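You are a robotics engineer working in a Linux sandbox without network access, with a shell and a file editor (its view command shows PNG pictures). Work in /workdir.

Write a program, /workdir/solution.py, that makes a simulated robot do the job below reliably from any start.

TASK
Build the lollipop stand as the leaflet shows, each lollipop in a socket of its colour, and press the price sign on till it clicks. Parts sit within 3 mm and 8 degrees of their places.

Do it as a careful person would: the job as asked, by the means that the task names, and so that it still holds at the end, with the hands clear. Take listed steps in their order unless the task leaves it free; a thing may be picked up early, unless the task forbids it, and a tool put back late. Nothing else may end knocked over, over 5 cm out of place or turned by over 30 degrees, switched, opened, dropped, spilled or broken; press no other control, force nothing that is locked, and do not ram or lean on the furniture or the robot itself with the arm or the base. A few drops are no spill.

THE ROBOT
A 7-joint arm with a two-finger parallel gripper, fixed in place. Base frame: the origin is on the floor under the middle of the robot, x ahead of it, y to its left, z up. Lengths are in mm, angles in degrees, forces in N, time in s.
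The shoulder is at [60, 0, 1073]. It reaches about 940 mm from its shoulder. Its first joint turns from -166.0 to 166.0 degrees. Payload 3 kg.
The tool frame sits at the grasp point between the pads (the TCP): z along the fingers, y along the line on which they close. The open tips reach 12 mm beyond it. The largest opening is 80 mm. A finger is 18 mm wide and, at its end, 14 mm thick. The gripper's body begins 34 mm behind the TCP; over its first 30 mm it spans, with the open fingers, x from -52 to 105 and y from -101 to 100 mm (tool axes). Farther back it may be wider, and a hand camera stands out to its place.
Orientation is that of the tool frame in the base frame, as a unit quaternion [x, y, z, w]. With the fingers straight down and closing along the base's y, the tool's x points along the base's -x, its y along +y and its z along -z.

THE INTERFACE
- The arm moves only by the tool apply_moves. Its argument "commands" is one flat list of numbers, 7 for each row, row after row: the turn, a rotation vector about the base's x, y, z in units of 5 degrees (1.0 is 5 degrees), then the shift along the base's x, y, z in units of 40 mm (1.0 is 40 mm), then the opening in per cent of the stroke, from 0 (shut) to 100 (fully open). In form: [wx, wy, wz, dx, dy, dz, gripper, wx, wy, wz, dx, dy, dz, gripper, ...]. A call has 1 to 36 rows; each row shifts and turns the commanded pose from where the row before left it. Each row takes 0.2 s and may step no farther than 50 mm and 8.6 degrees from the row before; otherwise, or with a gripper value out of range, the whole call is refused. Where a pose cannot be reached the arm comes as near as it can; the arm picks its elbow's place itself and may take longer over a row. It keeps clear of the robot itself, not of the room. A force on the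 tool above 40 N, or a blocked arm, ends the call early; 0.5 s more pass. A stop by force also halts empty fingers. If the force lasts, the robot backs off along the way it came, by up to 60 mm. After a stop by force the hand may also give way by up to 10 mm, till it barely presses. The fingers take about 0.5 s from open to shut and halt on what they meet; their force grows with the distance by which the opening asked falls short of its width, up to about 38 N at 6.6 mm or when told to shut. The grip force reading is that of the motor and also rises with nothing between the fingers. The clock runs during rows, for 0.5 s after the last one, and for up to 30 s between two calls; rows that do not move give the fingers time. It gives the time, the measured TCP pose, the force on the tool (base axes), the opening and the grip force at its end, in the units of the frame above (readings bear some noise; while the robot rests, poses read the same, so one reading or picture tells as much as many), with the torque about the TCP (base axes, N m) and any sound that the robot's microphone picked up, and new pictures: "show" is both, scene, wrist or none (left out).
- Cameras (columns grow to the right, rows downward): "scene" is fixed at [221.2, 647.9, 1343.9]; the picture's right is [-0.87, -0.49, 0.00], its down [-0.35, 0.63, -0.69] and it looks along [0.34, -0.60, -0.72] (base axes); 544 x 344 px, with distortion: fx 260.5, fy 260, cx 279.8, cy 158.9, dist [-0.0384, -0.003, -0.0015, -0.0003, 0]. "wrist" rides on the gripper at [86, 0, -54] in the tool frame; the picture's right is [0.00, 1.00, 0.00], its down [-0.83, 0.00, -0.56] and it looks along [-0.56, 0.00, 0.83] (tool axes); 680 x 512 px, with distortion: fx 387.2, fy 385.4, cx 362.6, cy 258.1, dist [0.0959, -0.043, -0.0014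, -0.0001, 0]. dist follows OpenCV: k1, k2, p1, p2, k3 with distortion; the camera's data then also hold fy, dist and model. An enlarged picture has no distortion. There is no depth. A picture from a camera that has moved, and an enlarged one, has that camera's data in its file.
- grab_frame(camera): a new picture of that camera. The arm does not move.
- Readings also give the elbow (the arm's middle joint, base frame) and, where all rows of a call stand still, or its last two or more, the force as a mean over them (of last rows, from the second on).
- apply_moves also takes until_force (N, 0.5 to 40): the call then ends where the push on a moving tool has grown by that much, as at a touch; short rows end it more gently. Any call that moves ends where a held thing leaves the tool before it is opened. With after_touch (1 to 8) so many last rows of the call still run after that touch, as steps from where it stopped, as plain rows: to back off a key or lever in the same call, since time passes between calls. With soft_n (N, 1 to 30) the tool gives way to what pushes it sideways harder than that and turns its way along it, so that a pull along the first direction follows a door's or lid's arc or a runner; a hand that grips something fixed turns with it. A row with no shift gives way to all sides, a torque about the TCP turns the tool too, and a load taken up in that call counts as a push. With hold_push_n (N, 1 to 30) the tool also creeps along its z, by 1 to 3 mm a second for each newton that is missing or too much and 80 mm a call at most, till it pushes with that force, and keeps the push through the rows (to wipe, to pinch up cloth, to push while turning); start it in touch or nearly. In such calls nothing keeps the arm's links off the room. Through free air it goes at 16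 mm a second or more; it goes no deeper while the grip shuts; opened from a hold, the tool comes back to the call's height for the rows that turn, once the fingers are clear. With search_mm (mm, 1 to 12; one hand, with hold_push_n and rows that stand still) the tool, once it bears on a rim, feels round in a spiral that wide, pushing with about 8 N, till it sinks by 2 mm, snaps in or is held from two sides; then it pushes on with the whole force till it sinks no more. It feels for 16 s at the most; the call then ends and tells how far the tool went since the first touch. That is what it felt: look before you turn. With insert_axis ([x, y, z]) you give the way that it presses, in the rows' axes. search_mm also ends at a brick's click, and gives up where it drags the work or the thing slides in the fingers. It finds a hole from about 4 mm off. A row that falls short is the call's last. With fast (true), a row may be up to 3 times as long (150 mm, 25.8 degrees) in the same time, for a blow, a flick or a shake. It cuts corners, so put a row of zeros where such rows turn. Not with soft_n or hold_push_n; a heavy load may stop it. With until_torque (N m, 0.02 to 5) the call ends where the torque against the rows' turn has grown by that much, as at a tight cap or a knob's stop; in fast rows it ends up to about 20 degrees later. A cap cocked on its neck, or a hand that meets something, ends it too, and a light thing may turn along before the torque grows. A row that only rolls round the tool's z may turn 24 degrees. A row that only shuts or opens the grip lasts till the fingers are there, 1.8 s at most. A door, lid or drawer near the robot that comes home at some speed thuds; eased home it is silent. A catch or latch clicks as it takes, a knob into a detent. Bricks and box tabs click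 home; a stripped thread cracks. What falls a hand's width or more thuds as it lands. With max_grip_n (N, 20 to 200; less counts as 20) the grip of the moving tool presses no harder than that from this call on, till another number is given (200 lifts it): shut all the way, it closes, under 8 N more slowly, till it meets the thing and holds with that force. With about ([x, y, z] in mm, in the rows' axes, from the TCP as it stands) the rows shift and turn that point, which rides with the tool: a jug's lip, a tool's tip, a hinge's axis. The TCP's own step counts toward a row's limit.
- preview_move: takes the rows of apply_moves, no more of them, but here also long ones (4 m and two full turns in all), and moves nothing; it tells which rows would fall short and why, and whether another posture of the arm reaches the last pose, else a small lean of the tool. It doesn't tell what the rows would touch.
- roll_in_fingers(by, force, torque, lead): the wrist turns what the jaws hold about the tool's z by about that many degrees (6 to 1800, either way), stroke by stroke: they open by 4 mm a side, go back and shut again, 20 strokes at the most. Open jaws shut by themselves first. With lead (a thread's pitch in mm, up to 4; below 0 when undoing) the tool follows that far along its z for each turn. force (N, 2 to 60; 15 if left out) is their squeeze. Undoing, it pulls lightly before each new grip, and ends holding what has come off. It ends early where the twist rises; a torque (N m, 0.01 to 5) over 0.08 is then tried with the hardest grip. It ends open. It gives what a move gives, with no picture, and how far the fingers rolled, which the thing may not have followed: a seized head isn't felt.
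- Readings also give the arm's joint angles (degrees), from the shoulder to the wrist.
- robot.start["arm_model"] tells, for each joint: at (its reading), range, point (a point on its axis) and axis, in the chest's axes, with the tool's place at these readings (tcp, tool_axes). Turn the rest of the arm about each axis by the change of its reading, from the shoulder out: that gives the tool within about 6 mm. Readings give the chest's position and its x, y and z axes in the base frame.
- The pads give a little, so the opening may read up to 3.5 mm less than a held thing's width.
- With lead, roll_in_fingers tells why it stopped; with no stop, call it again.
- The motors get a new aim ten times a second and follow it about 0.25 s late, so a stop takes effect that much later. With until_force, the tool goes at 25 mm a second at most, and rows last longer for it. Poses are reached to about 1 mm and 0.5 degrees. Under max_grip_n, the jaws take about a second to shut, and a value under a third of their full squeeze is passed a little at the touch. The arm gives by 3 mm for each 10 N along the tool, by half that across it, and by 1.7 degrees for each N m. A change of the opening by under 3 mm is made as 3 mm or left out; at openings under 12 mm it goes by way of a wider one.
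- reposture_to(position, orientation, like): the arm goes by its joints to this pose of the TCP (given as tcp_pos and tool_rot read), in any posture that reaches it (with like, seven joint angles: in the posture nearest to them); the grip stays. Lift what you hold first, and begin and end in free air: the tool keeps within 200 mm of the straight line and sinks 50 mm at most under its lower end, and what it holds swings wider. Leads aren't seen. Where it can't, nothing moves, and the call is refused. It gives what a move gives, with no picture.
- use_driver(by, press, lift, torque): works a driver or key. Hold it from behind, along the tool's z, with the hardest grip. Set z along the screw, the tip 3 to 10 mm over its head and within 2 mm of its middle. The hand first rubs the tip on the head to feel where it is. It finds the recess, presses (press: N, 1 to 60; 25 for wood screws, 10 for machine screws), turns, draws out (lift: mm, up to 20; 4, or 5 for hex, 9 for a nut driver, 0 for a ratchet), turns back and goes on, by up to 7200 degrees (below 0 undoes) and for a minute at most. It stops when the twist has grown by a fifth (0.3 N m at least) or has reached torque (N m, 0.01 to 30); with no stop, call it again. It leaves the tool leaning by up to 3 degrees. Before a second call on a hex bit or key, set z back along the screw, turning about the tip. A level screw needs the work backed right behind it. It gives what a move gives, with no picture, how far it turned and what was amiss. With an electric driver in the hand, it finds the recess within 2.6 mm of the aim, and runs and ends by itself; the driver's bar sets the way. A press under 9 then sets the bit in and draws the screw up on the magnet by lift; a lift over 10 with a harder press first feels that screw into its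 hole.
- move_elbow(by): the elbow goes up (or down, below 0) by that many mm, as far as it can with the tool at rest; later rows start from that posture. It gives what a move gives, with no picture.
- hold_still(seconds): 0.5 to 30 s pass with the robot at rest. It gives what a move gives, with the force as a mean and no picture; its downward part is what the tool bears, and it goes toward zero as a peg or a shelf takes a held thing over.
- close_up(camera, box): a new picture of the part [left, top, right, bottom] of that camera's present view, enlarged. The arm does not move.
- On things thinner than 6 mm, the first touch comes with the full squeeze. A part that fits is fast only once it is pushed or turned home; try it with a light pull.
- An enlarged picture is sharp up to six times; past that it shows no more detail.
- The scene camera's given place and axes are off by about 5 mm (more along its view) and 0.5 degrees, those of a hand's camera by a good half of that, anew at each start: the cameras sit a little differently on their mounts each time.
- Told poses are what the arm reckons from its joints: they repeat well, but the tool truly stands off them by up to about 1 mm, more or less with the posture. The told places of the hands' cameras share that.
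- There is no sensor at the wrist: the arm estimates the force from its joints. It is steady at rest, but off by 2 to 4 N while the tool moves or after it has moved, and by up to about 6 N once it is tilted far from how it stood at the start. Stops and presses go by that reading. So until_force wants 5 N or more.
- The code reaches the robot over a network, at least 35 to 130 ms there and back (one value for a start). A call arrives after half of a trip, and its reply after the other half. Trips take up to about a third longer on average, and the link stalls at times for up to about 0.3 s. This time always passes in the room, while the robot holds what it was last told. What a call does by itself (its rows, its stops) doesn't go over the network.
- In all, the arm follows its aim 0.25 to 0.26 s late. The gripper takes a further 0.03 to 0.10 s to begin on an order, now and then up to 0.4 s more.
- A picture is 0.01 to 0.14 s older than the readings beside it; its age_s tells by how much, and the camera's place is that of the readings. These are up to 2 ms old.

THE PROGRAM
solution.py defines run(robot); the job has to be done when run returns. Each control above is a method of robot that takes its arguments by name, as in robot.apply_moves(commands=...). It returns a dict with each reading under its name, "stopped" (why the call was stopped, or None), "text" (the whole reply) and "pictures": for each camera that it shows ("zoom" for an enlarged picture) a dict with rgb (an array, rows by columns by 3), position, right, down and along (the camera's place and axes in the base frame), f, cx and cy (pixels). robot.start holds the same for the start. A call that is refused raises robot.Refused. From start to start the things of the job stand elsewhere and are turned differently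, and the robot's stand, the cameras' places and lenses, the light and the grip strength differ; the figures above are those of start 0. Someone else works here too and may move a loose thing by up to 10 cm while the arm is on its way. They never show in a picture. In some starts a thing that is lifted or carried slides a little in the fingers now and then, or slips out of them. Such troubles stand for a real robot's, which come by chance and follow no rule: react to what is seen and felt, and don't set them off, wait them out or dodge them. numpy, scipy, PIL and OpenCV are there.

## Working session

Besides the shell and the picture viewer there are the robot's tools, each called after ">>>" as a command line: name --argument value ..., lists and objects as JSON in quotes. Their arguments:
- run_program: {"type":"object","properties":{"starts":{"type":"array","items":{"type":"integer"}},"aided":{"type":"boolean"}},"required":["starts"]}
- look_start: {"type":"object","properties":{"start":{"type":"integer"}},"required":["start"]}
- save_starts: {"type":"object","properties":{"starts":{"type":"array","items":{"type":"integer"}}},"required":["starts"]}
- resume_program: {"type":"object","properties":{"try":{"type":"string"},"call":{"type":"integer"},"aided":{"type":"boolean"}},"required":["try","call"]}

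Start 0 reads:
t: 0.0
tcp_pos: [524.1, -70.6, 1043.9]
tool_rot: [0.0, 1.0, 0.0, 0.0]
ft_force: [0.0, 0.0, 0.0]
wrist_torque: [0.0, 0.0, 0.0]
gripper_width: 79.9
grasp_force: 0.1
joint angles: [2.0, -11.7, -10.4, 135.8, -2.5, 55.7, -6.7]
elbow: [76.1, -13.9, 1399.1]
chest position: [0.1, -0.1, 1073.0]
chest axes: [[1.0, 0.0001, 0.0], [-0.0001, 1.0, 0.0], [0.0, 0.0, 1.0]]
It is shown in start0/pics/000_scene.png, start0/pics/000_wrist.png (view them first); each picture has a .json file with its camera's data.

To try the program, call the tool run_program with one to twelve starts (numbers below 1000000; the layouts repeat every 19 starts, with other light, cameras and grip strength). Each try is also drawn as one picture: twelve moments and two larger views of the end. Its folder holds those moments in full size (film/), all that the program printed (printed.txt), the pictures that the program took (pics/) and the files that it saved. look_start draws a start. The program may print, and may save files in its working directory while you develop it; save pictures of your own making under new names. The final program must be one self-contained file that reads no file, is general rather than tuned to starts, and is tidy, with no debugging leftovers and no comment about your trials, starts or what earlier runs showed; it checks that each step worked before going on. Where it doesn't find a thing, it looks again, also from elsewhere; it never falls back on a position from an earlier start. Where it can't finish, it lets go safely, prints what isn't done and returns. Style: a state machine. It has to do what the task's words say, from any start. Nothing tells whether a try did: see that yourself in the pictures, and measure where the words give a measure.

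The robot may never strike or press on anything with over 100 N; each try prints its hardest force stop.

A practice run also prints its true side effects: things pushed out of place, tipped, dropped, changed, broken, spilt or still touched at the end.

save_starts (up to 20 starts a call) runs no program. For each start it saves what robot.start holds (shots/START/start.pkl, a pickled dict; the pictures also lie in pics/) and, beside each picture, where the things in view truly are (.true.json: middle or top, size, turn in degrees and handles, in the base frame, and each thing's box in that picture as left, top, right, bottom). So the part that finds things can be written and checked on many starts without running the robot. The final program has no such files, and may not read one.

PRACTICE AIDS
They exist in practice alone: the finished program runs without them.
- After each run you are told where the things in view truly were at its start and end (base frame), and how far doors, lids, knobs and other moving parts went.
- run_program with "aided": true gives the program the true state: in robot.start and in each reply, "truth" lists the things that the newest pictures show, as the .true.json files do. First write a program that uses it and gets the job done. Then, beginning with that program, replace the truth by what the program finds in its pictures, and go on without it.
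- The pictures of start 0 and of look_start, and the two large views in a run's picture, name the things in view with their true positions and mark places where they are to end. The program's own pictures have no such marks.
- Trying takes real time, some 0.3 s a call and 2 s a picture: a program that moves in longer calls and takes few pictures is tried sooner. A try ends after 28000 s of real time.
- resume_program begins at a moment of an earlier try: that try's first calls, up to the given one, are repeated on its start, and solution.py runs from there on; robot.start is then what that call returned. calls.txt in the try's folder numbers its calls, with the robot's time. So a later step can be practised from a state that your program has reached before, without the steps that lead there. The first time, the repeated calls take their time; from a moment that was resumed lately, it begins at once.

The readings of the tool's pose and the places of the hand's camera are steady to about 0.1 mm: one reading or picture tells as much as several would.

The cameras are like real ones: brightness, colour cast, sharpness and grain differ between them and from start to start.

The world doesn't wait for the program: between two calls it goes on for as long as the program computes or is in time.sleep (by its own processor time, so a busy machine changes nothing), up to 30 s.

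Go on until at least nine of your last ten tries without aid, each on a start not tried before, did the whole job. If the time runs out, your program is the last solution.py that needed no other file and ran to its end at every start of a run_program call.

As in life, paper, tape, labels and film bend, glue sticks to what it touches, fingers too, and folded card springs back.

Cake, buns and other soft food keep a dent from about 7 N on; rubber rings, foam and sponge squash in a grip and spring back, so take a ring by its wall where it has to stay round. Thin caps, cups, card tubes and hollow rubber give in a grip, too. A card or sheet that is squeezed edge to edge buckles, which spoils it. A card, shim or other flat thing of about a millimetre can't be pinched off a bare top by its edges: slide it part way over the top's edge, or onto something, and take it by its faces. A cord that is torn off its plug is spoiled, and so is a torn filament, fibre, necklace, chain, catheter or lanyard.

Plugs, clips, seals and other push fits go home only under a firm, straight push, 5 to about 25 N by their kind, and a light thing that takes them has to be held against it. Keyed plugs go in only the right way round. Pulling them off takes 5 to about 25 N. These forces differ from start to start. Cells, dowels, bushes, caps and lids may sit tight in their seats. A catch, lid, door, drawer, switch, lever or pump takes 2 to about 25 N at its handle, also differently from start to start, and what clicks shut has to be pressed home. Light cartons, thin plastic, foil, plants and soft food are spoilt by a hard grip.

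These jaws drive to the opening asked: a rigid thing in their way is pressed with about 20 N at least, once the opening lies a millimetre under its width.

```bash
cd /workdir; ls -laR . | head -50; cat start0/pics/*.json; nproc; free -g; python3 -c "import cv2, scipy, numpy; print(cv2.__version__, scipy.__version__, numpy.__version__)"; python3 --version
```

```text
.:
total 16
drwxr-xr-x  4 agent agent 4096 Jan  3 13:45 .
drwxr-xr-x 22 root  root  4096 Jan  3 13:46 ..
drwxr-xr-x  2 agent agent 4096 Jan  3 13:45 pics
drwxr-xr-x  3 agent agent 4096 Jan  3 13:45 start0

./pics:
total 8
drwxr-xr-x 2 agent agent 4096 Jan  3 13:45 .
drwxr-xr-x 4 agent agent 4096 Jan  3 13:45 ..

./start0:
total 12
drwxr-xr-x 3 agent agent 4096 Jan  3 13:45 .
drwxr-xr-x 4 agent agent 4096 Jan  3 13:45 ..
drwxr-xr-x 2 agent agent 4096 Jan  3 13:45 pics

./start0/pics:
total 728
drwxr-xr-x 2 agent agent   4096 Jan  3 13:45 .
drwxr-xr-x 3 agent agent   4096 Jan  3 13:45 ..
-rw-r--r-- 1 agent agent    277 Jan  1  1970 000_scene.json
-rw-r--r-- 1 agent agent 302412 Jan  1  1970 000_scene.png
-rw-r--r-- 1 agent agent    269 Jan  1  1970 000_wrist.json
-rw-r--r-- 1 agent agent 423779 Jan  1  1970 000_wrist.png
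{"position": [221.2, 647.9, 1343.9], "right": [-0.8731, -0.4875, 0.0], "down": [-0.3522, 0.6308, -0.6914], "along": [0.3371, -0.6037, -0.7225], "f": 260.5, "cx": 279.8, "cy": 158.9, "fy": 260.0, "dist": [-0.0384, -0.003, -0.0015, -0.0003, 0], "model": "radial", "age_s": 0.103}{"position": [437.6, -70.4, 1098.2], "right": [0.0001, 1.0, -0.0003], "down": [0.8272, 0.0, 0.5618], "along": [0.5618, -0.0003, -0.8272], "f": 387.2, "cx": 362.6, "cy": 258.1, "fy": 385.4, "dist": [0.0959, -0.043, -0.0014, -0.0001, 0], "model": "radial", "age_s": 0.11}2
               total        used        free      shared  buff/cache   available
Mem:               3           0           3           0           0           3
Swap:              0           0           0
4.12.0 1.16.1 2.3.5
Python 3.13.15
```

View /workdir/start0/pics/000_scene.png

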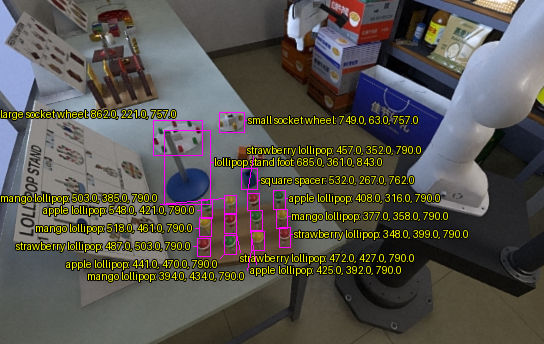

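View /workdir/start0/pics/000_wrist.png

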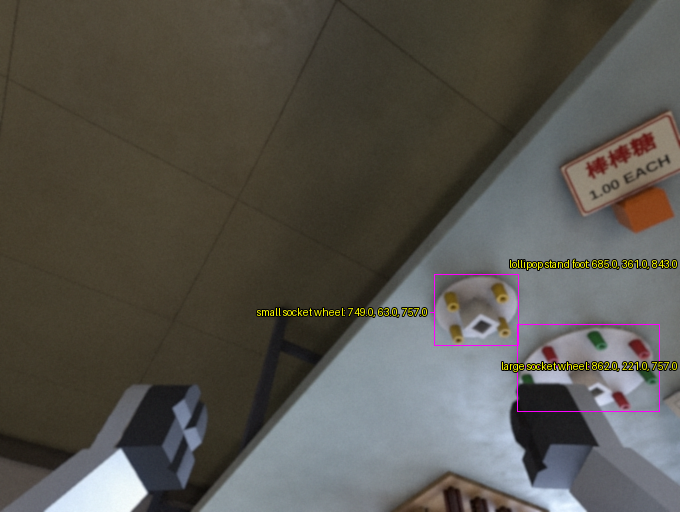

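>>> save_starts --starts '[0,1,2,3,4,5,6,7,8,9,10,11,12,13,14,15,16,17,18]'

```text
shots/0: start.pkl, pics/000_scene.true.json, pics/000_wrist.true.json
shots/1: start.pkl, pics/000_scene.true.json, pics/000_wrist.true.json
shots/2: start.pkl, pics/000_scene.true.json, pics/000_wrist.true.json
shots/3: start.pkl, pics/000_scene.true.json, pics/000_wrist.true.json
shots/4: start.pkl, pics/000_scene.true.json, pics/000_wrist.true.json
shots/5: start.pkl, pics/000_scene.true.json, pics/000_wrist.true.json
shots/6: start.pkl, pics/000_scene.true.json, pics/000_wrist.true.json
shots/7: start.pkl, pics/000_scene.true.json, pics/000_wrist.true.json
shots/8: start.pkl, pics/000_scene.true.json, pics/000_wrist.true.json
shots/9: start.pkl, pics/000_scene.true.json, pics/000_wrist.true.json
shots/10: start.pkl, pics/000_scene.true.json, pics/000_wrist.true.json
shots/11: start.pkl, pics/000_scene.true.json, pics/000_wrist.true.json
shots/12: start.pkl, pics/000_scene.true.json, pics/000_wrist.true.json
shots/13: start.pkl, pics/000_scene.true.json, pics/000_wrist.true.json
shots/14: start.pkl, pics/000_scene.true.json, pics/000_wrist.true.json
shots/15: start.pkl, pics/000_scene.true.json, pics/000_wrist.true.json
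shots/16: start.pkl, pics/000_scene.true.json, pics/000_wrist.true.json
shots/17: start.pkl, pics/000_scene.true.json, pics/000_wrist.true.json
shots/18: start.pkl, pics/000_scene.true.json, pics/000_wrist.true.json
```

>>> look_start --start 1

```text
t: 0.0
tcp_pos: [487.9, 91.5, 1044.1]
tool_rot: [-0.001, 1.0, -0.001, 0.001]
ft_force: [0.0, 0.0, 0.0]
wrist_torque: [0.0, 0.0, 0.0]
gripper_width: 80.0
grasp_force: 0.0
joint angles: [11.6, -17.1, 0.5, 141.4, 0.0, 55.6, 11.9]
elbow: [45.9, -2.1, 1398.8]
chest position: [-0.0, 0.0, 1072.9]
chest axes: [[1.0, 0.0, 0.0], [0.0, 1.0, 0.0], [0.0, 0.0, 1.0]]
pictures: runs/002_start1/pics/000_scene.png, runs/002_start1/pics/000_wrist.png
```

```bash
cd /workdir; cat shots/0/pics/000_scene.true.json; echo; cat shots/0/pics/000_wrist.true.json; echo; ls -R shots/0; python3 -c "
import pickle
d=pickle.load(open('shots/0/start.pkl','rb'))
for k,v in d.items():
    if k=='pictures':
        for c,p in v.items(): print(c,{a:(b if a!='rgb' else b.shape) for a,b in p.items()})
    else: print(k,':',v)
"
```

```text
{"time_s": 0.0, "things": [{"name": "lollipop stand foot", "centre": [685.0, 361.0, 843.0], "size": [124.0, 124.0, 205.0], "yaw": 47.0, "tilt": 0, "foot_top_z": [740.0, 945.0], "box": [164, 130, 210, 204]}, {"name": "large socket wheel", "centre": [862.0, 221.0, 757.0], "size": [164.0, 164.0, 35.0], "yaw": 53.0, "tilt": 0, "foot_top_z": [740.0, 775.0], "box": [153, 120, 202, 155]}, {"name": "square spacer", "centre": [532.0, 267.0, 762.0], "size": [28.0, 28.0, 45.0], "yaw": -26.0, "tilt": 0, "foot_top_z": [740.0, 785.0], "box": [241, 168, 257, 189]}, {"name": "small socket wheel", "centre": [749.0, 63.0, 757.0], "size": [96.0, 96.0, 35.0], "yaw": -32.0, "tilt": 0, "foot_top_z": [740.0, 775.0], "box": [219, 112, 244, 132]},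 {"name": "strawberry lollipop", "centre": [472.0, 427.0, 790.0], "size": [26.0, 25.0, 88.0], "yaw": 127.0, "tilt": 2, "foot_top_z": [746.0, 834.0], "box": [224, 213, 236, 233]}, {"name": "apple lollipop", "centre": [408.0, 316.0, 790.0], "size": [26.0, 25.0, 88.0], "yaw": 127.0, "tilt": 2, "foot_top_z": [746.0, 834.0], "box": [273, 190, 285, 209]}, {"name": "strawberry lollipop", "centre": [487.0, 503.0, 790.0], "size": [26.0, 25.0, 88.0], "yaw": 127.0, "tilt": 2, "foot_top_z": [745.0, 834.0], "box": [197, 238, 210, 256]}, {"name": "apple lollipop", "centre": [425.0, 392.0, 790.0], "size": [26.0, 25.0, 88.0], "yaw": 127.0, "tilt": 2, "foot_top_z": [745.0, 834.0], "box": [250, 210, 262, 230]}, {"name": "strawberry lollipop", "centre": [348.0, 399.0, 790.0], "size": [26.0, 25.0, 88.0], "yaw": 127.0, "tilt": 2, "foot_top_z": [746.0, 834.0], "box": [279, 227, 290, 247]}, {"name": "apple lollipop", "centre": [548.0, 421.0, 790.0], "size": [26.0, 25.0, 88.0], "yaw": 127.0, "tilt": 2, "foot_top_z": [746.0, 834.0], "box": [201, 199, 212, 218]}, {"name": "strawberry lollipop", "centre": [457.0, 352.0, 790.0], "size": [26.0, 25.0, 88.0], "yaw": 127.0, "tilt": 2, "foot_top_z": [746.0, 834.0], "box": [247, 193, 259, 210]}, {"name": "apple lollipop", "centre": [441.0, 470.0, 790.0], "size": [26.0, 25.0, 88.0], "yaw": 127.0, "tilt": 2, "foot_top_z": [746.0, 834.0], "box": [224, 235, 236, 254]}, {"name": "mango lollipop", "centre": [377.0, 358.0, 790.0], "size": [26.0, 25.0, 88.0], "yaw": 127.0, "tilt": 2, "foot_top_z": [745.0, 834.0], "box": [276, 209, 287, 228]}, {"name": "mango lollipop", "centre": [518.0, 461.0, 790.0], "size": [26.0, 25.0, 88.0], "yaw": 127.0, "tilt": 2, "foot_top_z": [745.0, 834.0], "box": [199, 217, 211, 236]}, {"name": "mango lollipop", "centre": [394.0, 434.0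, 790.0], "size": [26.0, 25.0, 88.0], "yaw": 127.0, "tilt": 2, "foot_top_z": [746.0, 834.0], "box": [251, 231, 264, 250]}, {"name": "mango lollipop", "centre": [503.0, 385.0, 790.0], "size": [26.0, 25.0, 88.0], "yaw": 127.0, "tilt": 2, "foot_top_z": [746.0, 834.0], "box": [224, 195, 236, 214]}]}
{"time_s": 0.0, "things": [{"name": "lollipop stand foot", "centre": [685.0, 361.0, 843.0], "size": [124.0, 124.0, 205.0], "yaw": 47.0, "tilt": 0, "foot_top_z": [740.0, 945.0], "box": [703, 242, 727, 308]}, {"name": "large socket wheel", "centre": [862.0, 221.0, 757.0], "size": [164.0, 164.0, 35.0], "yaw": 53.0, "tilt": 0, "foot_top_z": [740.0, 775.0], "box": [517, 324, 659, 411]}, {"name": "square spacer", "centre": [532.0, 267.0, 762.0], "size": [28.0, 28.0, 45.0], "yaw": -26.0, "tilt": 0, "foot_top_z": [740.0, 785.0]}, {"name": "small socket wheel", "centre": [749.0, 63.0, 757.0], "size": [96.0, 96.0, 35.0], "yaw": -32.0, "tilt": 0, "foot_top_z": [740.0, 775.0], "box": [434, 274, 518, 345]}, {"name": "strawberry lollipop", "centre": [472.0, 427.0, 790.0], "size": [26.0, 25.0, 88.0], "yaw": 127.0, "tilt": 2, "foot_top_z": [746.0, 834.0]}, {"name": "apple lollipop", "centre": [408.0, 316.0, 790.0], "size": [26.0, 25.0, 88.0], "yaw": 127.0, "tilt": 2, "foot_top_z": [746.0, 834.0]}, {"name": "strawberry lollipop", "centre": [487.0, 503.0, 790.0], "size": [26.0, 25.0, 88.0], "yaw": 127.0, "tilt": 2, "foot_top_z": [745.0, 834.0]}, {"name": "apple lollipop", "centre": [425.0, 392.0, 790.0], "size": [26.0, 25.0, 88.0], "yaw": 127.0, "tilt": 2, "foot_top_z": [745.0, 834.0]}, {"name": "strawberry lollipop", "centre": [348.0, 399.0, 790.0], "size": [26.0, 25.0, 88.0], "yaw": 127.0, "tilt": 2, "foot_top_z": [746.0, 834.0]}, {"name": "apple lollipop", "centre": [548.0, 421.0, 790.0], "size":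 [26.0, 25.0, 88.0], "yaw": 127.0, "tilt": 2, "foot_top_z": [746.0, 834.0]}, {"name": "strawberry lollipop", "centre": [457.0, 352.0, 790.0], "size": [26.0, 25.0, 88.0], "yaw": 127.0, "tilt": 2, "foot_top_z": [746.0, 834.0]}, {"name": "apple lollipop", "centre": [441.0, 470.0, 790.0], "size": [26.0, 25.0, 88.0], "yaw": 127.0, "tilt": 2, "foot_top_z": [746.0, 834.0]}, {"name": "mango lollipop", "centre": [377.0, 358.0, 790.0], "size": [26.0, 25.0, 88.0], "yaw": 127.0, "tilt": 2, "foot_top_z": [745.0, 834.0]}, {"name": "mango lollipop", "centre": [518.0, 461.0, 790.0], "size": [26.0, 25.0, 88.0], "yaw": 127.0, "tilt": 2, "foot_top_z": [745.0, 834.0]}, {"name": "mango lollipop", "centre": [394.0, 434.0, 790.0], "size": [26.0, 25.0, 88.0], "yaw": 127.0, "tilt": 2, "foot_top_z": [746.0, 834.0]}, {"name": "mango lollipop", "centre": [503.0, 385.0, 790.0], "size": [26.0, 25.0, 88.0], "yaw": 127.0, "tilt": 2, "foot_top_z": [746.0, 834.0]}]}
shots/0:
pics
start.pkl

shots/0/pics:
000_scene.json
000_scene.png
000_scene.true.json
000_wrist.json
000_wrist.png
000_wrist.true.json
stopped : None
text : t: 0.0
tcp_pos: [524.1, -70.6, 1043.9]
tool_rot: [0.0, 1.0, 0.0, 0.0]
ft_force: [0.0, 0.0, 0.0]
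wrist_torque: [0.0, 0.0, 0.0]
gripper_width: 79.9
grasp_force: 0.1
joint angles: [2.0, -11.7, -10.4, 135.8, -2.5, 55.7, -6.7]
elbow: [76.1, -13.9, 1399.1]
chest position: [0.1, -0.1, 1073.0]
chest axes: [[1.0, 0.0001, 0.0], [-0.0001, 1.0, 0.0], [0.0, 0.0, 1.0]]
t : 0.0
tcp_pos : [524.1, -70.6, 1043.9]
tool_rot : [0.0, 1.0, 0.0, 0.0]
ft_force : [0.0, 0.0, 0.0]
wrist_torque : [0.0, 0.0, 0.0]
gripper_width : 79.9
grasp_force : 0.1
joint angles : [2.0, -11.7, -10.4, 135.8, -2.5, 55.7, -6.7]
elbow : [76.1, -13.9, 1399.1]
chest position : [0.1, -0.1, 1073.0]
chest axes : [[1.0, 0.0001, 0.0], [-0.0001, 1.0, 0.0], [0.0, 0.0, 1.0]]
scene {'position': array([ 221.2,  647.9, 1343.9]), 'right': array([-0.8731, -0.4875,  0.    ]), 'down': array([-0.3522,  0.6308, -0.6914]), 'along': array([ 0.3371, -0.6037, -0.7225]), 'f': 260.5, 'cx': 279.8, 'cy': 158.9, 'fy': 260.0, 'dist': array([-0.0384, -0.003 , -0.0015, -0.0003,  0.    ]), 'model': 'radial', 'age_s': 0.103, 'rgb': (344, 544, 3)}
wrist {'position': array([ 437.6,  -70.4, 1098.2]), 'right': array([ 1.e-04,  1.e+00, -3.e-04]), 'down': array([0.8272, 0.    , 0.5618]), 'along': array([ 5.618e-01, -3.000e-04, -8.272e-01]), 'f': 387.2, 'cx': 362.6, 'cy': 258.1, 'fy': 385.4, 'dist': array([ 0.0959, -0.043 , -0.0014, -0.0001,  0.    ]), 'model': 'radial', 'age_s': 0.11, 'rgb': (512, 680, 3)}
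arm_model : {'at': [2.04, -11.7, -10.39, 135.8, -2.54, 55.71, -6.72], 'range': [[-164.0, 164.0], [-99.0, 99.0], [-164.0, 164.0], [6.0, 174.0], [-164.0, 164.0], [-33.0, 179.0], [-209.0, 119.0]], 'point': [[60.0, 0.0, 0.0], [60.0, 0.0, 0.0], [-4.0, -2.3, 309.4], [75.9, -14.3, 325.9], [436.8, -60.5, 177.8], [436.8, -60.5, 177.8], [524.2, -70.8, 70.9]], 'axis': [[0.0, 0.0, 1.0], [-0.0356, 0.9994, 0.0], [-0.2026, -0.0072, 0.9792], [0.1415, 0.9893, 0.0366], [0.8208, -0.0966, -0.563], [0.1169, 0.9931, 0.0], [0.0005, -0.0001, -1.0]], 'slides': [False, False, False, False, False, False, False], 'tcp': [524.3, -70.8, -29.1], 'tool_axes': [[-1.0, -0.0001, -0.0005], [-0.0001, 1.0, -0.0001], [0.0005, -0.0001, -1.0]]}
```

View /workdir/runs/002_start1/pics/000_scene.png

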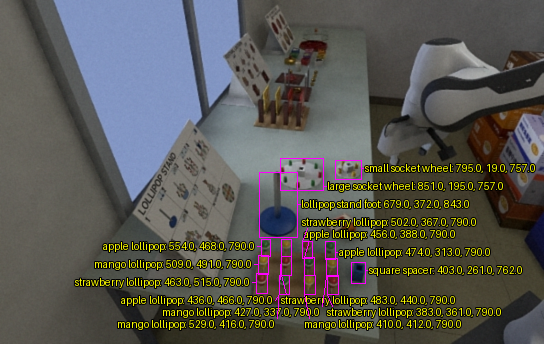

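```bash
cd /workdir; mkdir -p tmp; python3 -c "
import pickle, numpy as np, cv2, json
ims=[]
for s in range(19):
    d=pickle.load(open(f'shots/{s}/start.pkl','rb'))
    p=d['pictures'] if 'pictures' in d else d
    im=p['scene']['rgb'].copy()
    cv2.putText(im,str(s),(5,25),0,0.9,(255,255,0),2)
    ims.append(im)
    print(s,im.shape,p['scene']['position'],p['scene']['along'],p['scene']['f'],p['wrist']['f'],p['wrist']['rgb'].shape,d['tcp_pos'],d['chest position'])
ims.append(ims[0]*0)
for k in range(2):
    g=np.vstack([np.hstack(ims[k*9+i*3:k*9+i*3+3]) for i in range(3)])
    cv2.imwrite(f'tmp/m{k}.png',g[...,::-1])
for s in range(19):
    t=json.load(open(f'shots/{s}/pics/000_scene.true.json'))['things']+json.load(open(f'shots/{s}/pics/000_wrist.true.json'))['things']
    seen=set()
    out=[]
    L=[]
    for x in t:
        k=(x['name'],tuple(x['centre']))
        if k in seen: continue
        seen.add(k)
        if x['name'].endswith('lollipop'): L.append(x)
        else: out.append((x['name'],x['centre'],x['size'],x['yaw']))
    print(s); 
    for o in out: print('   ',o)
    print('   ',len(L),np.mean([x['centre'] for x in L],0),L[0]['yaw'],L[0]['size'],L[0]['tilt'])
"
```

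```text
0 (344, 544, 3) [ 221.2  647.9 1343.9] [ 0.3371 -0.6037 -0.7225] 260.5 387.2 (512, 680, 3) [524.1, -70.6, 1043.9] [0.1, -0.1, 1073.0]
1 (344, 544, 3) [  52.6  648.8 1504.4] [ 0.7238 -0.3347 -0.6034] 312.2 387.2 (512, 680, 3) [487.9, 91.5, 1044.1] [-0.0, 0.0, 1072.9]
2 (344, 544, 3) [ 399.  -497.3 1344.5] [-0.2768  0.7748 -0.5684] 273.7 387.2 (512, 680, 3) [119.8, 525.7, 1005.1] [0.1, 0.1, 1072.9]
3 (344, 544, 3) [ 222.  -647.8 1344.5] [ 0.5768  0.6082 -0.5454] 248.7 387.2 (512, 680, 3) [401.3, 87.1, 1102.8] [0.0, 0.2, 1072.9]
4 (344, 544, 3) [  51.   648.3 1343.6] [ 0.2888 -0.4685 -0.8349] 256.1 387.2 (512, 680, 3) [304.1, 392.4, 1092.1] [-0.2, -0.0, 1072.7]
5 (344, 544, 3) [ 401.8 -497.8 1504.4] [ 0.4932  0.6258 -0.6043] 262.2 387.2 (512, 680, 3) [363.3, 310.1, 1064.4] [-0.0, 0.2, 1072.9]
6 (344, 544, 3) [ 219.3  499.3 1503.1] [-0.1999 -0.1851 -0.9622] 229.6 387.2 (512, 680, 3) [-156.4, 473.0, 1093.1] [-0.1, -0.1, 1073.1]
7 (344, 544, 3) [ 399.4 -497.1 1344.6] [-0.1885  0.8144 -0.5489] 297.0 387.2 (512, 680, 3) [149.0, 399.1, 1043.8] [0.1, 0.2, 1072.9]
8 (344, 544, 3) [ 401.2  648.  1343.9] [ 0.3432 -0.5829 -0.7365] 257.0 387.2 (512, 680, 3) [402.0, 272.4, 1061.5] [-0.0, -0.2, 1073.1]
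9 (344, 544, 3) [  52.3 -649.5 1503.9] [ 0.6566  0.1394 -0.7412] 283.5 387.2 (512, 680, 3) [439.9, 65.8, 1062.2] [0.0, -0.1, 1073.1]
10 (344, 544, 3) [ 221.3  647.9 1344. ] [ 0.3811 -0.5948 -0.7078] 264.1 387.2 (512, 680, 3) [521.0, -20.4, 1097.6] [0.1, -0.1, 1073.0]
11 (344, 544, 3) [ 221.9  650.1 1503.5] [ 0.5136  0.0247 -0.8577] 229.6 387.2 (512, 680, 3) [377.0, 306.2, 1006.8] [0.1, 0.0, 1072.8]
12 (344, 544, 3) [ 399.1  648.3 1343.6] [-0.2695 -0.4745 -0.838 ] 234.4 387.2 (512, 680, 3) [144.8, 451.2, 1108.9] [-0.1, -0.0, 1072.9]
13 (344, 544, 3) [  50.4 -646.8 1345.1] [ 0.1175  0.9135 -0.3895] 264.6 387.2 (512, 680, 3) [506.3, -1.6, 1015.2] [-0.1, 0.0, 1073.0]
14 (344, 544, 3) [  50.5  499.2 1503.1] [ 0.1308 -0.2262 -0.9653] 229.6 387.2 (512, 680, 3) [400.8, 137.7, 1103.3] [-0.1, -0.0, 1073.0]
15 (344, 544, 3) [  51.   499.5 1503.1] [ 0.2641 -0.1364 -0.9548] 271.1 387.2 (512, 680, 3) [-5.4, 532.7, 1037.9] [-0.1, 0.1, 1072.9]
16 (344, 544, 3) [  50.5  648.7 1503.2] [ 0.1249 -0.3558 -0.9262] 302.6 387.2 (512, 680, 3) [330.2, 412.2, 1070.4] [0.1, 0.0, 1073.0]
17 (344, 544, 3) [  52.9  500.1 1344.5] [ 0.8204  0.0067 -0.5718] 229.6 387.2 (512, 680, 3) [463.6, -159.8, 1010.2] [-0.2, -0.0, 1073.2]
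18 (344, 544, 3) [ 399.8 -496.7 1345.1] [-0.0505  0.923  -0.3815] 273.1 387.2 (512, 680, 3) [211.5, 348.4, 1026.7] [-0.0, -0.1, 1073.0]
0
    ('lollipop stand foot', [685.0, 361.0, 843.0], [124.0, 124.0, 205.0], 47.0)
    ('large socket wheel', [862.0, 221.0, 757.0], [164.0, 164.0, 35.0], 53.0)
    ('square spacer', [532.0, 267.0, 762.0], [28.0, 28.0, 45.0], -26.0)
    ('small socket wheel', [749.0, 63.0, 757.0], [96.0, 96.0, 35.0], -32.0)
    12 [448.16666667 409.83333333 790.        ] 127.0 [26.0, 25.0, 88.0] 2
1
    ('lollipop stand foot', [679.0, 372.0, 843.0], [124.0, 124.0, 205.0], -73.0)
    ('large socket wheel', [851.0, 195.0, 757.0], [164.0, 164.0, 35.0], 143.0)
    ('square spacer', [403.0, 261.0, 762.0], [28.0, 28.0, 45.0], -40.0)
    ('small socket wheel', [795.0, 19.0, 757.0], [96.0, 96.0, 35.0], -2.0)
    12 [468.83333333 414.5        790.        ] 153.0 [26.0, 25.0, 88.0] 2
2
    ('lollipop stand foot', [630.0, 333.0, 843.0], [124.0, 124.0, 205.0], -5.0)
    ('large socket wheel', [841.0, 165.0, 757.0], [164.0, 164.0, 35.0], -130.0)
    ('square spacer', [718.0, 243.0, 762.0], [28.0, 28.0, 45.0], 177.0)
    ('small socket wheel', [725.0, -27.0, 757.0], [96.0, 96.0, 35.0], 129.0)
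    12 [502.83333333 492.33333333 790.        ] 139.0 [26.0, 25.0, 88.0] 2
3
    ('lollipop stand foot', [630.0, 313.0, 843.0], [124.0, 124.0, 205.0], 53.0)
    ('large socket wheel', [709.0, 132.0, 757.0], [164.0, 164.0, 35.0], 51.0)
    ('square spacer', [504.0, 284.0, 762.0], [28.0, 28.0, 45.0], 129.0)
    ('small socket wheel', [770.0, -72.0, 757.0], [96.0, 96.0, 35.0], 15.0)
    12 [477.16666667 422.16666667 790.        ] 138.0 [26.0, 25.0, 88.0] 2
4
    ('lollipop stand foot', [441.0, 345.0, 843.0], [124.0, 124.0, 205.0], 58.0)
    ('large socket wheel', [617.0, 460.0, 757.0], [164.0, 164.0, 35.0], 84.0)
    ('square spacer', [322.0, 400.0, 762.0], [28.0, 28.0, 45.0], 70.0)
    ('small socket wheel', [724.0, 251.0, 757.0], [96.0, 96.0, 35.0], 10.0)
    12 [249.91666667 655.41666667 790.        ] 146.0 [26.0, 25.0, 88.0] 2
5
    ('lollipop stand foot', [727.0, 307.0, 843.0], [124.0, 124.0, 205.0], 122.0)
    ('large socket wheel', [902.0, 83.0, 757.0], [164.0, 164.0, 35.0], -57.0)
    ('square spacer', [721.0, 24.0, 762.0], [28.0, 28.0, 45.0], 41.0)
    ('small socket wheel', [842.0, -113.0, 757.0], [96.0, 96.0, 35.0], 167.0)
    12 [548.41666667 372.41666667 790.        ] 141.0 [26.0, 25.0, 88.0] 2
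6
    ('lollipop stand foot', [357.0, 641.0, 843.0], [124.0, 124.0, 205.0], 85.0)
    ('large socket wheel', [591.0, 697.0, 757.0], [164.0, 164.0, 35.0], -30.0)
    ('square spacer', [339.0, 782.0, 762.0], [28.0, 28.0, 45.0], 156.0)
    ('small socket wheel', [757.0, 522.0, 757.0], [96.0, 96.0, 35.0], 171.0)
    12 [193.08333333 638.58333333 790.        ] 179.0 [26.0, 25.0, 88.0] 2
7
    ('lollipop stand foot', [393.0, 705.0, 843.0], [124.0, 124.0, 205.0], 14.0)
    ('large socket wheel', [593.0, 672.0, 757.0], [164.0, 164.0, 35.0], -8.0)
    ('square spacer', [500.0, 514.0, 762.0], [28.0, 28.0, 45.0], 84.0)
    ('small socket wheel', [721.0, 484.0, 757.0], [96.0, 96.0, 35.0], 2.0)
    12 [149.66666667 589.5        790.        ] -174.0 [26.0, 25.0, 88.0] 2
8
    ('lollipop stand foot', [652.0, 341.0, 843.0], [124.0, 124.0, 205.0], -98.0)
    ('large socket wheel', [910.0, 161.0, 757.0], [164.0, 164.0, 35.0], -107.0)
    ('square spacer', [552.0, 197.0, 762.0], [28.0, 28.0, 45.0], 118.0)
    ('small socket wheel', [751.0, 5.0, 757.0], [96.0, 96.0, 35.0], -124.0)
    12 [456.91666667 419.41666667 790.        ] 148.0 [26.0, 25.0, 88.0] 2
9
    ('lollipop stand foot', [619.0, 128.0, 843.0], [124.0, 124.0, 205.0], 145.0)
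    ('large socket wheel', [889.0, -15.0, 757.0], [164.0, 164.0, 35.0], -134.0)
    ('square spacer', [744.0, 32.0, 762.0], [28.0, 28.0, 45.0], -117.0)
    ('small socket wheel', [799.0, -173.0, 757.0], [96.0, 96.0, 35.0], 170.0)
    12 [515.58333333 298.         790.        ] 131.0 [26.0, 25.0, 88.0] 2
10
    ('lollipop stand foot', [591.0, 446.0, 843.0], [124.0, 124.0, 205.0], 130.0)
    ('large socket wheel', [845.0, 368.0, 757.0], [164.0, 164.0, 35.0], 79.0)
    ('square spacer', [839.0, 203.0, 762.0], [28.0, 28.0, 45.0], 155.0)
    ('small socket wheel', [722.0, 223.0, 757.0], [96.0, 96.0, 35.0], 77.0)
    12 [381.91666667 458.08333333 790.        ] 179.0 [26.0, 25.0, 88.0] 2
11
    ('lollipop stand foot', [379.0, 516.0, 843.0], [124.0, 124.0, 205.0], -141.0)
    ('large socket wheel', [637.0, 570.0, 757.0], [164.0, 164.0, 35.0], 34.0)
    ('square spacer', [499.0, 396.0, 762.0], [28.0, 28.0, 45.0], 137.0)
    ('small socket wheel', [639.0, 341.0, 757.0], [96.0, 96.0, 35.0], -48.0)
    12 [170.66666667 609.66666667 790.        ] 170.0 [26.0, 25.0, 88.0] 2
12
    ('lollipop stand foot', [282.0, 649.0, 843.0], [124.0, 124.0, 205.0], -76.0)
    ('large socket wheel', [505.0, 653.0, 757.0], [164.0, 164.0, 35.0], 6.0)
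    ('square spacer', [375.0, 540.0, 762.0], [28.0, 28.0, 45.0], -19.0)
    ('small socket wheel', [588.0, 446.0, 757.0], [96.0, 96.0, 35.0], 24.0)
    12 [ 87.91666667 459.16666667 790.        ] 179.0 [26.0, 25.0, 88.0] 2
13
    ('lollipop stand foot', [619.0, 548.0, 843.0], [124.0, 124.0, 205.0], -111.0)
    ('large socket wheel', [825.0, 449.0, 757.0], [164.0, 164.0, 35.0], 16.0)
    ('square spacer', [708.0, 285.0, 762.0], [28.0, 28.0, 45.0], -44.0)
    ('small socket wheel', [831.0, 244.0, 757.0], [96.0, 96.0, 35.0], -86.0)
    ('price sign', [621.0, 380.0, 752.0], [90.0, 32.0, 86.0], 72.0)
    10 [417.8 458.2 790. ] 174.0 [26.0, 25.0, 88.0] 2
14
    ('lollipop stand foot', [328.0, 450.0, 843.0], [124.0, 124.0, 205.0], -132.0)
    ('large socket wheel', [567.0, 365.0, 757.0], [164.0, 164.0, 35.0], -9.0)
    ('square spacer', [311.0, 304.0, 762.0], [28.0, 28.0, 45.0], 9.0)
    ('small socket wheel', [513.0, 181.0, 757.0], [96.0, 96.0, 35.0], -39.0)
    12 [158.         627.66666667 790.        ] 155.0 [26.0, 25.0, 88.0] 2
15
    ('lollipop stand foot', [510.0, 582.0, 843.0], [124.0, 124.0, 205.0], -22.0)
    ('large socket wheel', [652.0, 391.0, 757.0], [164.0, 164.0, 35.0], 147.0)
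    ('square spacer', [557.0, 265.0, 762.0], [28.0, 28.0, 45.0], -88.0)
    ('small socket wheel', [690.0, 182.0, 757.0], [96.0, 96.0, 35.0], 60.0)
    12 [296.83333333 633.33333333 790.        ] 136.0 [26.0, 25.0, 88.0] 2
16
    ('lollipop stand foot', [465.0, 492.0, 843.0], [124.0, 124.0, 205.0], -171.0)
    ('large socket wheel', [741.0, 533.0, 757.0], [164.0, 164.0, 35.0], -113.0)
    ('square spacer', [540.0, 706.0, 762.0], [28.0, 28.0, 45.0], -140.0)
    ('small socket wheel', [818.0, 339.0, 757.0], [96.0, 96.0, 35.0], 131.0)
    12 [285. 442. 790.] 172.0 [26.0, 25.0, 88.0] 2
17
    ('lollipop stand foot', [674.0, -4.0, 843.0], [124.0, 124.0, 205.0], 62.0)
    ('large socket wheel', [875.0, -168.0, 757.0], [164.0, 164.0, 35.0], -58.0)
    ('square spacer', [763.0, -90.0, 762.0], [28.0, 28.0, 45.0], -111.0)
    ('small socket wheel', [749.0, -289.0, 757.0], [96.0, 96.0, 35.0], 96.0)
    12 [583.83333333 165.         790.        ] 128.0 [26.0, 25.0, 88.0] 2
18
    ('lollipop stand foot', [553.0, 514.0, 843.0], [124.0, 124.0, 205.0], 170.0)
    ('large socket wheel', [763.0, 537.0, 757.0], [164.0, 164.0, 35.0], 90.0)
    ('square spacer', [559.0, 671.0, 762.0], [28.0, 28.0, 45.0], 99.0)
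    ('small socket wheel', [830.0, 321.0, 757.0], [96.0, 96.0, 35.0], -176.0)
    ('price sign', [480.0, 376.0, 752.0], [90.0, 32.0, 86.0], 124.0)
    ('lollipop block', [364.0, 620.0, 752.0], [144.0, 216.0, 24.0], 3.0)
    10 [370.4 602.8 790. ] -177.0 [26.0, 25.0, 88.0] 2
```

View /workdir/tmp/m0.png

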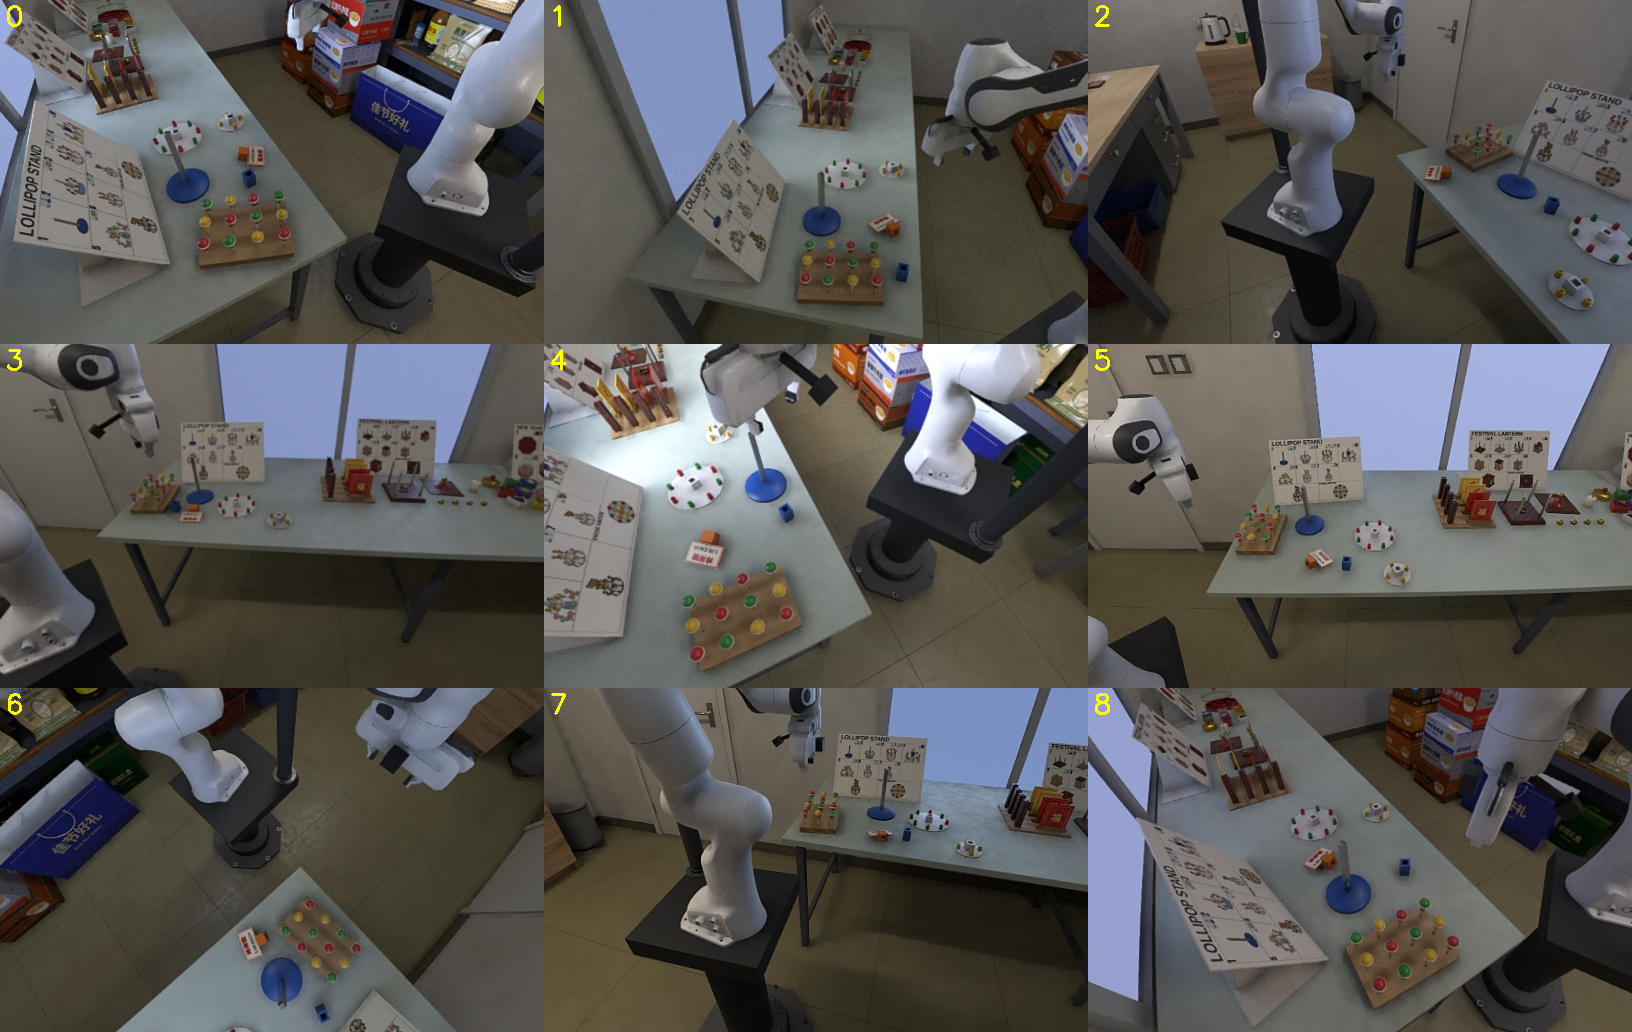

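View /workdir/tmp/m1.png

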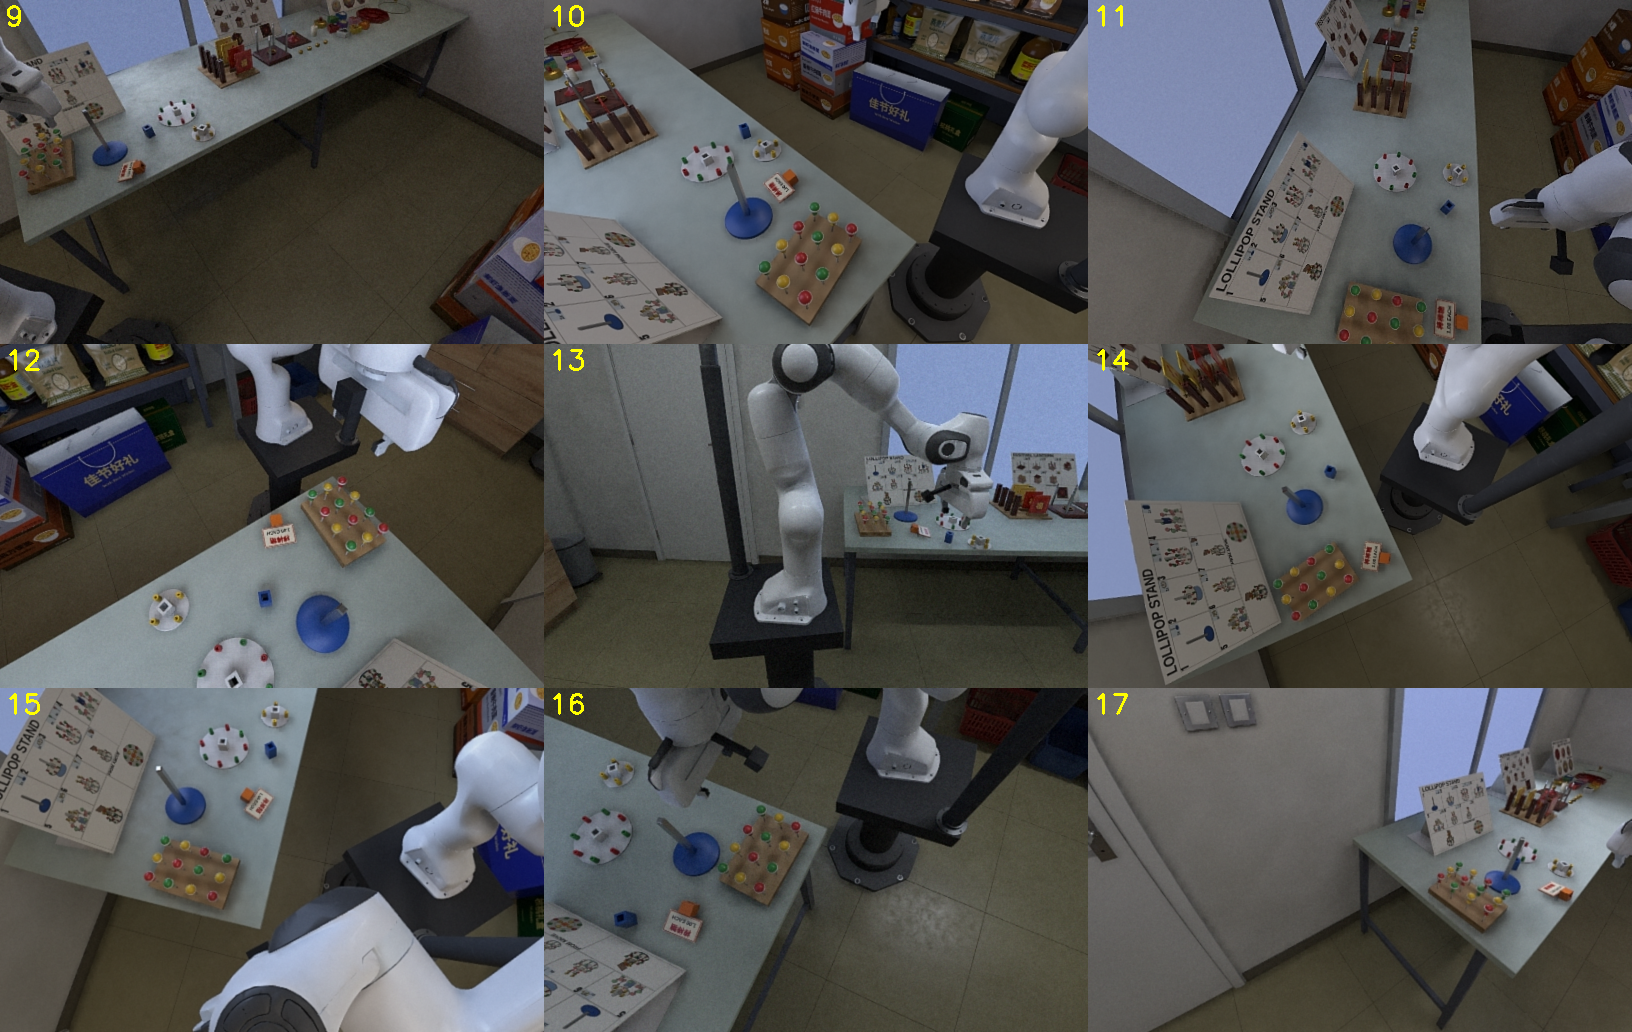

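```bash
cd /workdir; cat > solution.py <<'E'
import numpy as np, cv2
def run(robot):
    print(robot.start.keys())
    boxes=[[440,70,544,200],[350,110,450,190],[400,140,500,220],[460,200,544,260],[450,260,520,320],[330,155,375,190]]
    for b in boxes:
        r=robot.close_up(camera='scene',box=b)
        print(r.keys())
        p=r['pictures']['zoom'] if 'pictures' in r else r['zoom']
        print({k:(v if k!='rgb' else v.shape) for k,v in p.items()})
        print(r['text'])
E
```

```text
(no output)
```

>>> run_program --starts '[2]'

```text
start 2: the program ran to its end; ended at 1 s after 6 calls; force stops 0; side effects: none; picture: runs/003_start2/film.png
truly, at the start (base frame, mm): lollipop stand foot middle [630.0, 333.0, 843.0], turned -5.0 degrees; large socket wheel middle [841.0, 165.0, 757.0], turned -130.0 degrees; square spacer middle [718.0, 243.0, 762.0], turned 177.0 degrees; small socket wheel middle [725.0, -27.0, 757.0], turned 129.0 degrees; strawberry lollipop middle [522.0, 514.0, 790.0], turned 139.0 degrees; apple lollipop middle [484.0, 392.0, 790.0], turned 139.0 degrees; strawberry lollipop middle [521.0, 592.0, 790.0], turned 139.0 degrees; apple lollipop middle [484.0, 470.0, 790.0], turned 139.0 degrees; strawberry lollipop middle [407.0, 460.0, 790.0], turned 139.0 degrees; apple lollipop middle [598.0, 524.0, 790.0], turned 139.0 degrees; strawberry lollipop middle [524.0, 438.0, 790.0], turned 139.0 degrees; apple lollipop middle [483.0, 550.0, 790.0], turned 139.0 degrees; mango lollipop middle [444.0, 427.0, 790.0], turned 139.0 degrees; mango lollipop middle [560.0, 557.0, 790.0], turned 139.0 degrees; mango lollipop middle [445.0, 504.0, 790.0], turned 139.0 degrees; mango lollipop middle [562.0, 480.0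, 790.0], turned 139.0 degrees
truly, at the end (base frame, mm): lollipop stand foot middle [630.0, 333.0, 843.0], turned -5.0 degrees; large socket wheel middle [841.0, 165.0, 757.0], turned -130.0 degrees; square spacer middle [718.0, 243.0, 762.0], turned 177.0 degrees; small socket wheel middle [725.0, -27.0, 757.0], turned 129.0 degrees; strawberry lollipop middle [522.0, 514.0, 790.0], turned 139.0 degrees; apple lollipop middle [484.0, 392.0, 790.0], turned 139.0 degrees; strawberry lollipop middle [521.0, 592.0, 790.0], turned 139.0 degrees; apple lollipop middle [484.0, 470.0, 790.0], turned 139.0 degrees; strawberry lollipop middle [407.0, 460.0, 790.0], turned 139.0 degrees; apple lollipop middle [598.0, 524.0, 790.0], turned 139.0 degrees; strawberry lollipop middle [524.0, 438.0, 790.0], turned 139.0 degrees; apple lollipop middle [483.0, 550.0, 790.0], turned 139.0 degrees; mango lollipop middle [444.0, 427.0, 790.0], turned 139.0 degrees; mango lollipop middle [560.0, 557.0, 790.0], turned 139.0 degrees; mango lollipop middle [445.0, 504.0, 790.0], turned 139.0 degrees; mango lollipop middle [562.0, 480.0, 790.0], turned 139.0 degrees
'ft_force', 'wrist_torque', 'gripper_width', 'grasp_force', 'joint angles', 'elbow', 'chest position', 'chest axes', 'pictures', 'arm_model'])
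dict_keys(['stopped', 'text', '2.53 times; it has an f, cx and cy of its own', 'pictures'])
{'position': array([ 399. , -497.3, 1344.5]), 'right': array([0.9417, 0.3364, 0.    ]), 'down': array([ 0.1912, -0.5352, -0.8228]), 'along': array([-0.2768,  0.7748, -0.5684]), 'f': 692.7, 'cx': -264.8, 'cy': 235.3, 'age_s': 0.069, 'rgb': (346, 544, 3)}
2.53 times; it has an f, cx and cy of its own
dict_keys(['stopped', 'text', '4.24 times; it has an f, cx and cy of its own', 'pictures'])
{'position': array([ 399. , -497.3, 1344.5]), 'right': array([0.9417, 0.3364, 0.    ]), 'down': array([ 0.1912, -0.5352, -0.8228]), 'along': array([-0.2768,  0.7748, -0.5684]), 'f': 1159.6, 'cx': -244.1, 'cy': 210.5, 'age_s': 0.112, 'rgb': (346, 544, 3)}
4.24 times; it has an f, cx and cy of its own
dict_keys(['stopped', 'text', '4.18 times; it has an f, cx and cy of its own', 'pictures'])
{'position': array([ 399. , -497.3, 1344.5]), 'right': array([0.9417, 0.3364, 0.    ]), 'down': array([ 0.1912, -0.5352, -0.8228]), 'along': array([-0.2768,  0.7748, -0.5684]), 'f': 1143.8, 'cx': -456.6, 'cy': 80.0, 'age_s': 0.099, 'rgb': (346, 544, 3)}
4.18 times; it has an f, cx and cy of its own
dict_keys(['stopped', 'text', '5.31 times; it has an f, cx and cy of its own', 'pictures'])
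{'position': array([ 399. , -497.3, 1344.5]), 'right': array([0.9417, 0.3364, 0.    ]), 'down': array([ 0.1912, -0.5352, -0.8228]), 'along': array([-0.2768,  0.7748, -0.5684]), 'f': 1452.5, 'cx': -955.9, 'cy': -224.0, 'age_s': 0.075, 'rgb': (346, 544, 3)}
5.31 times; it has an f, cx and cy of its own
dict_keys(['stopped', 'text', '5.12 times; it has an f, cx and cy of its own', 'pictures'])
{'position': array([ 399. , -497.3, 1344.5]), 'right': array([0.9417, 0.3364, 0.    ]), 'down': array([ 0.1912, -0.5352, -0.8228]), 'along': array([-0.2768,  0.7748, -0.5684]), 'f': 1401.9, 'cx': -826.5, 'cy': -532.4, 'age_s': 0.062, 'rgb': (346, 544, 3)}
5.12 times; it has an f, cx and cy of its own
dict_keys(['stopped', 'text', '9.81 times; it has an f, cx and cy of its own', 'pictures'])
{'position': array([ 399. , -497.3, 1344.5]), 'right': array([0.9417, 0.3364, 0.    ]), 'down': array([ 0.1912, -0.5352, -0.8228]), 'along': array([-0.2768,  0.7748, -0.5684]), 'f': 2684.2, 'cx': -444.2, 'cy': 37.7, 'age_s': 0.105, 'rgb': (346, 544, 3)}
9.81 times; it has an f, cx and cy of its own
```

```bash
cd /workdir; ls -R runs/003_start2; cat runs/003_start2/calls.txt; python3 -c "
import cv2,glob,numpy as np
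f=sorted(glob.glob('runs/003_start2/pics/*zoom*.png'))
ims=[cv2.imread(x) for x in f]
cv2.imwrite('tmp/z.png',np.vstack([np.hstack(ims[:3]),np.hstack(ims[3:6])]))"
```

```text
runs/003_start2:
calls.txt
film
film.png
pics
printed.txt
solution.py

runs/003_start2/film:
00_0s.png
01_0s.png
02_0s.png
03_0s.png
04_0s.png
05_0s.png
06_1s.png
07_1s.png
08_1s.png
09_1s.png
10_1s.png
11_1s.png

runs/003_start2/pics:
000_scene.json
000_scene.png
000_wrist.json
000_wrist.png
001_zoom.json
001_zoom.png
002_zoom.json
002_zoom.png
003_zoom.json
003_zoom.png
004_zoom.json
004_zoom.png
005_zoom.json
005_zoom.png
006_zoom.json
006_zoom.png
1 0.1 s close_up
2 0.2 s close_up
3 0.3 s close_up
4 0.4 s close_up
5 0.6 s close_up
6 0.7 s close_up
```

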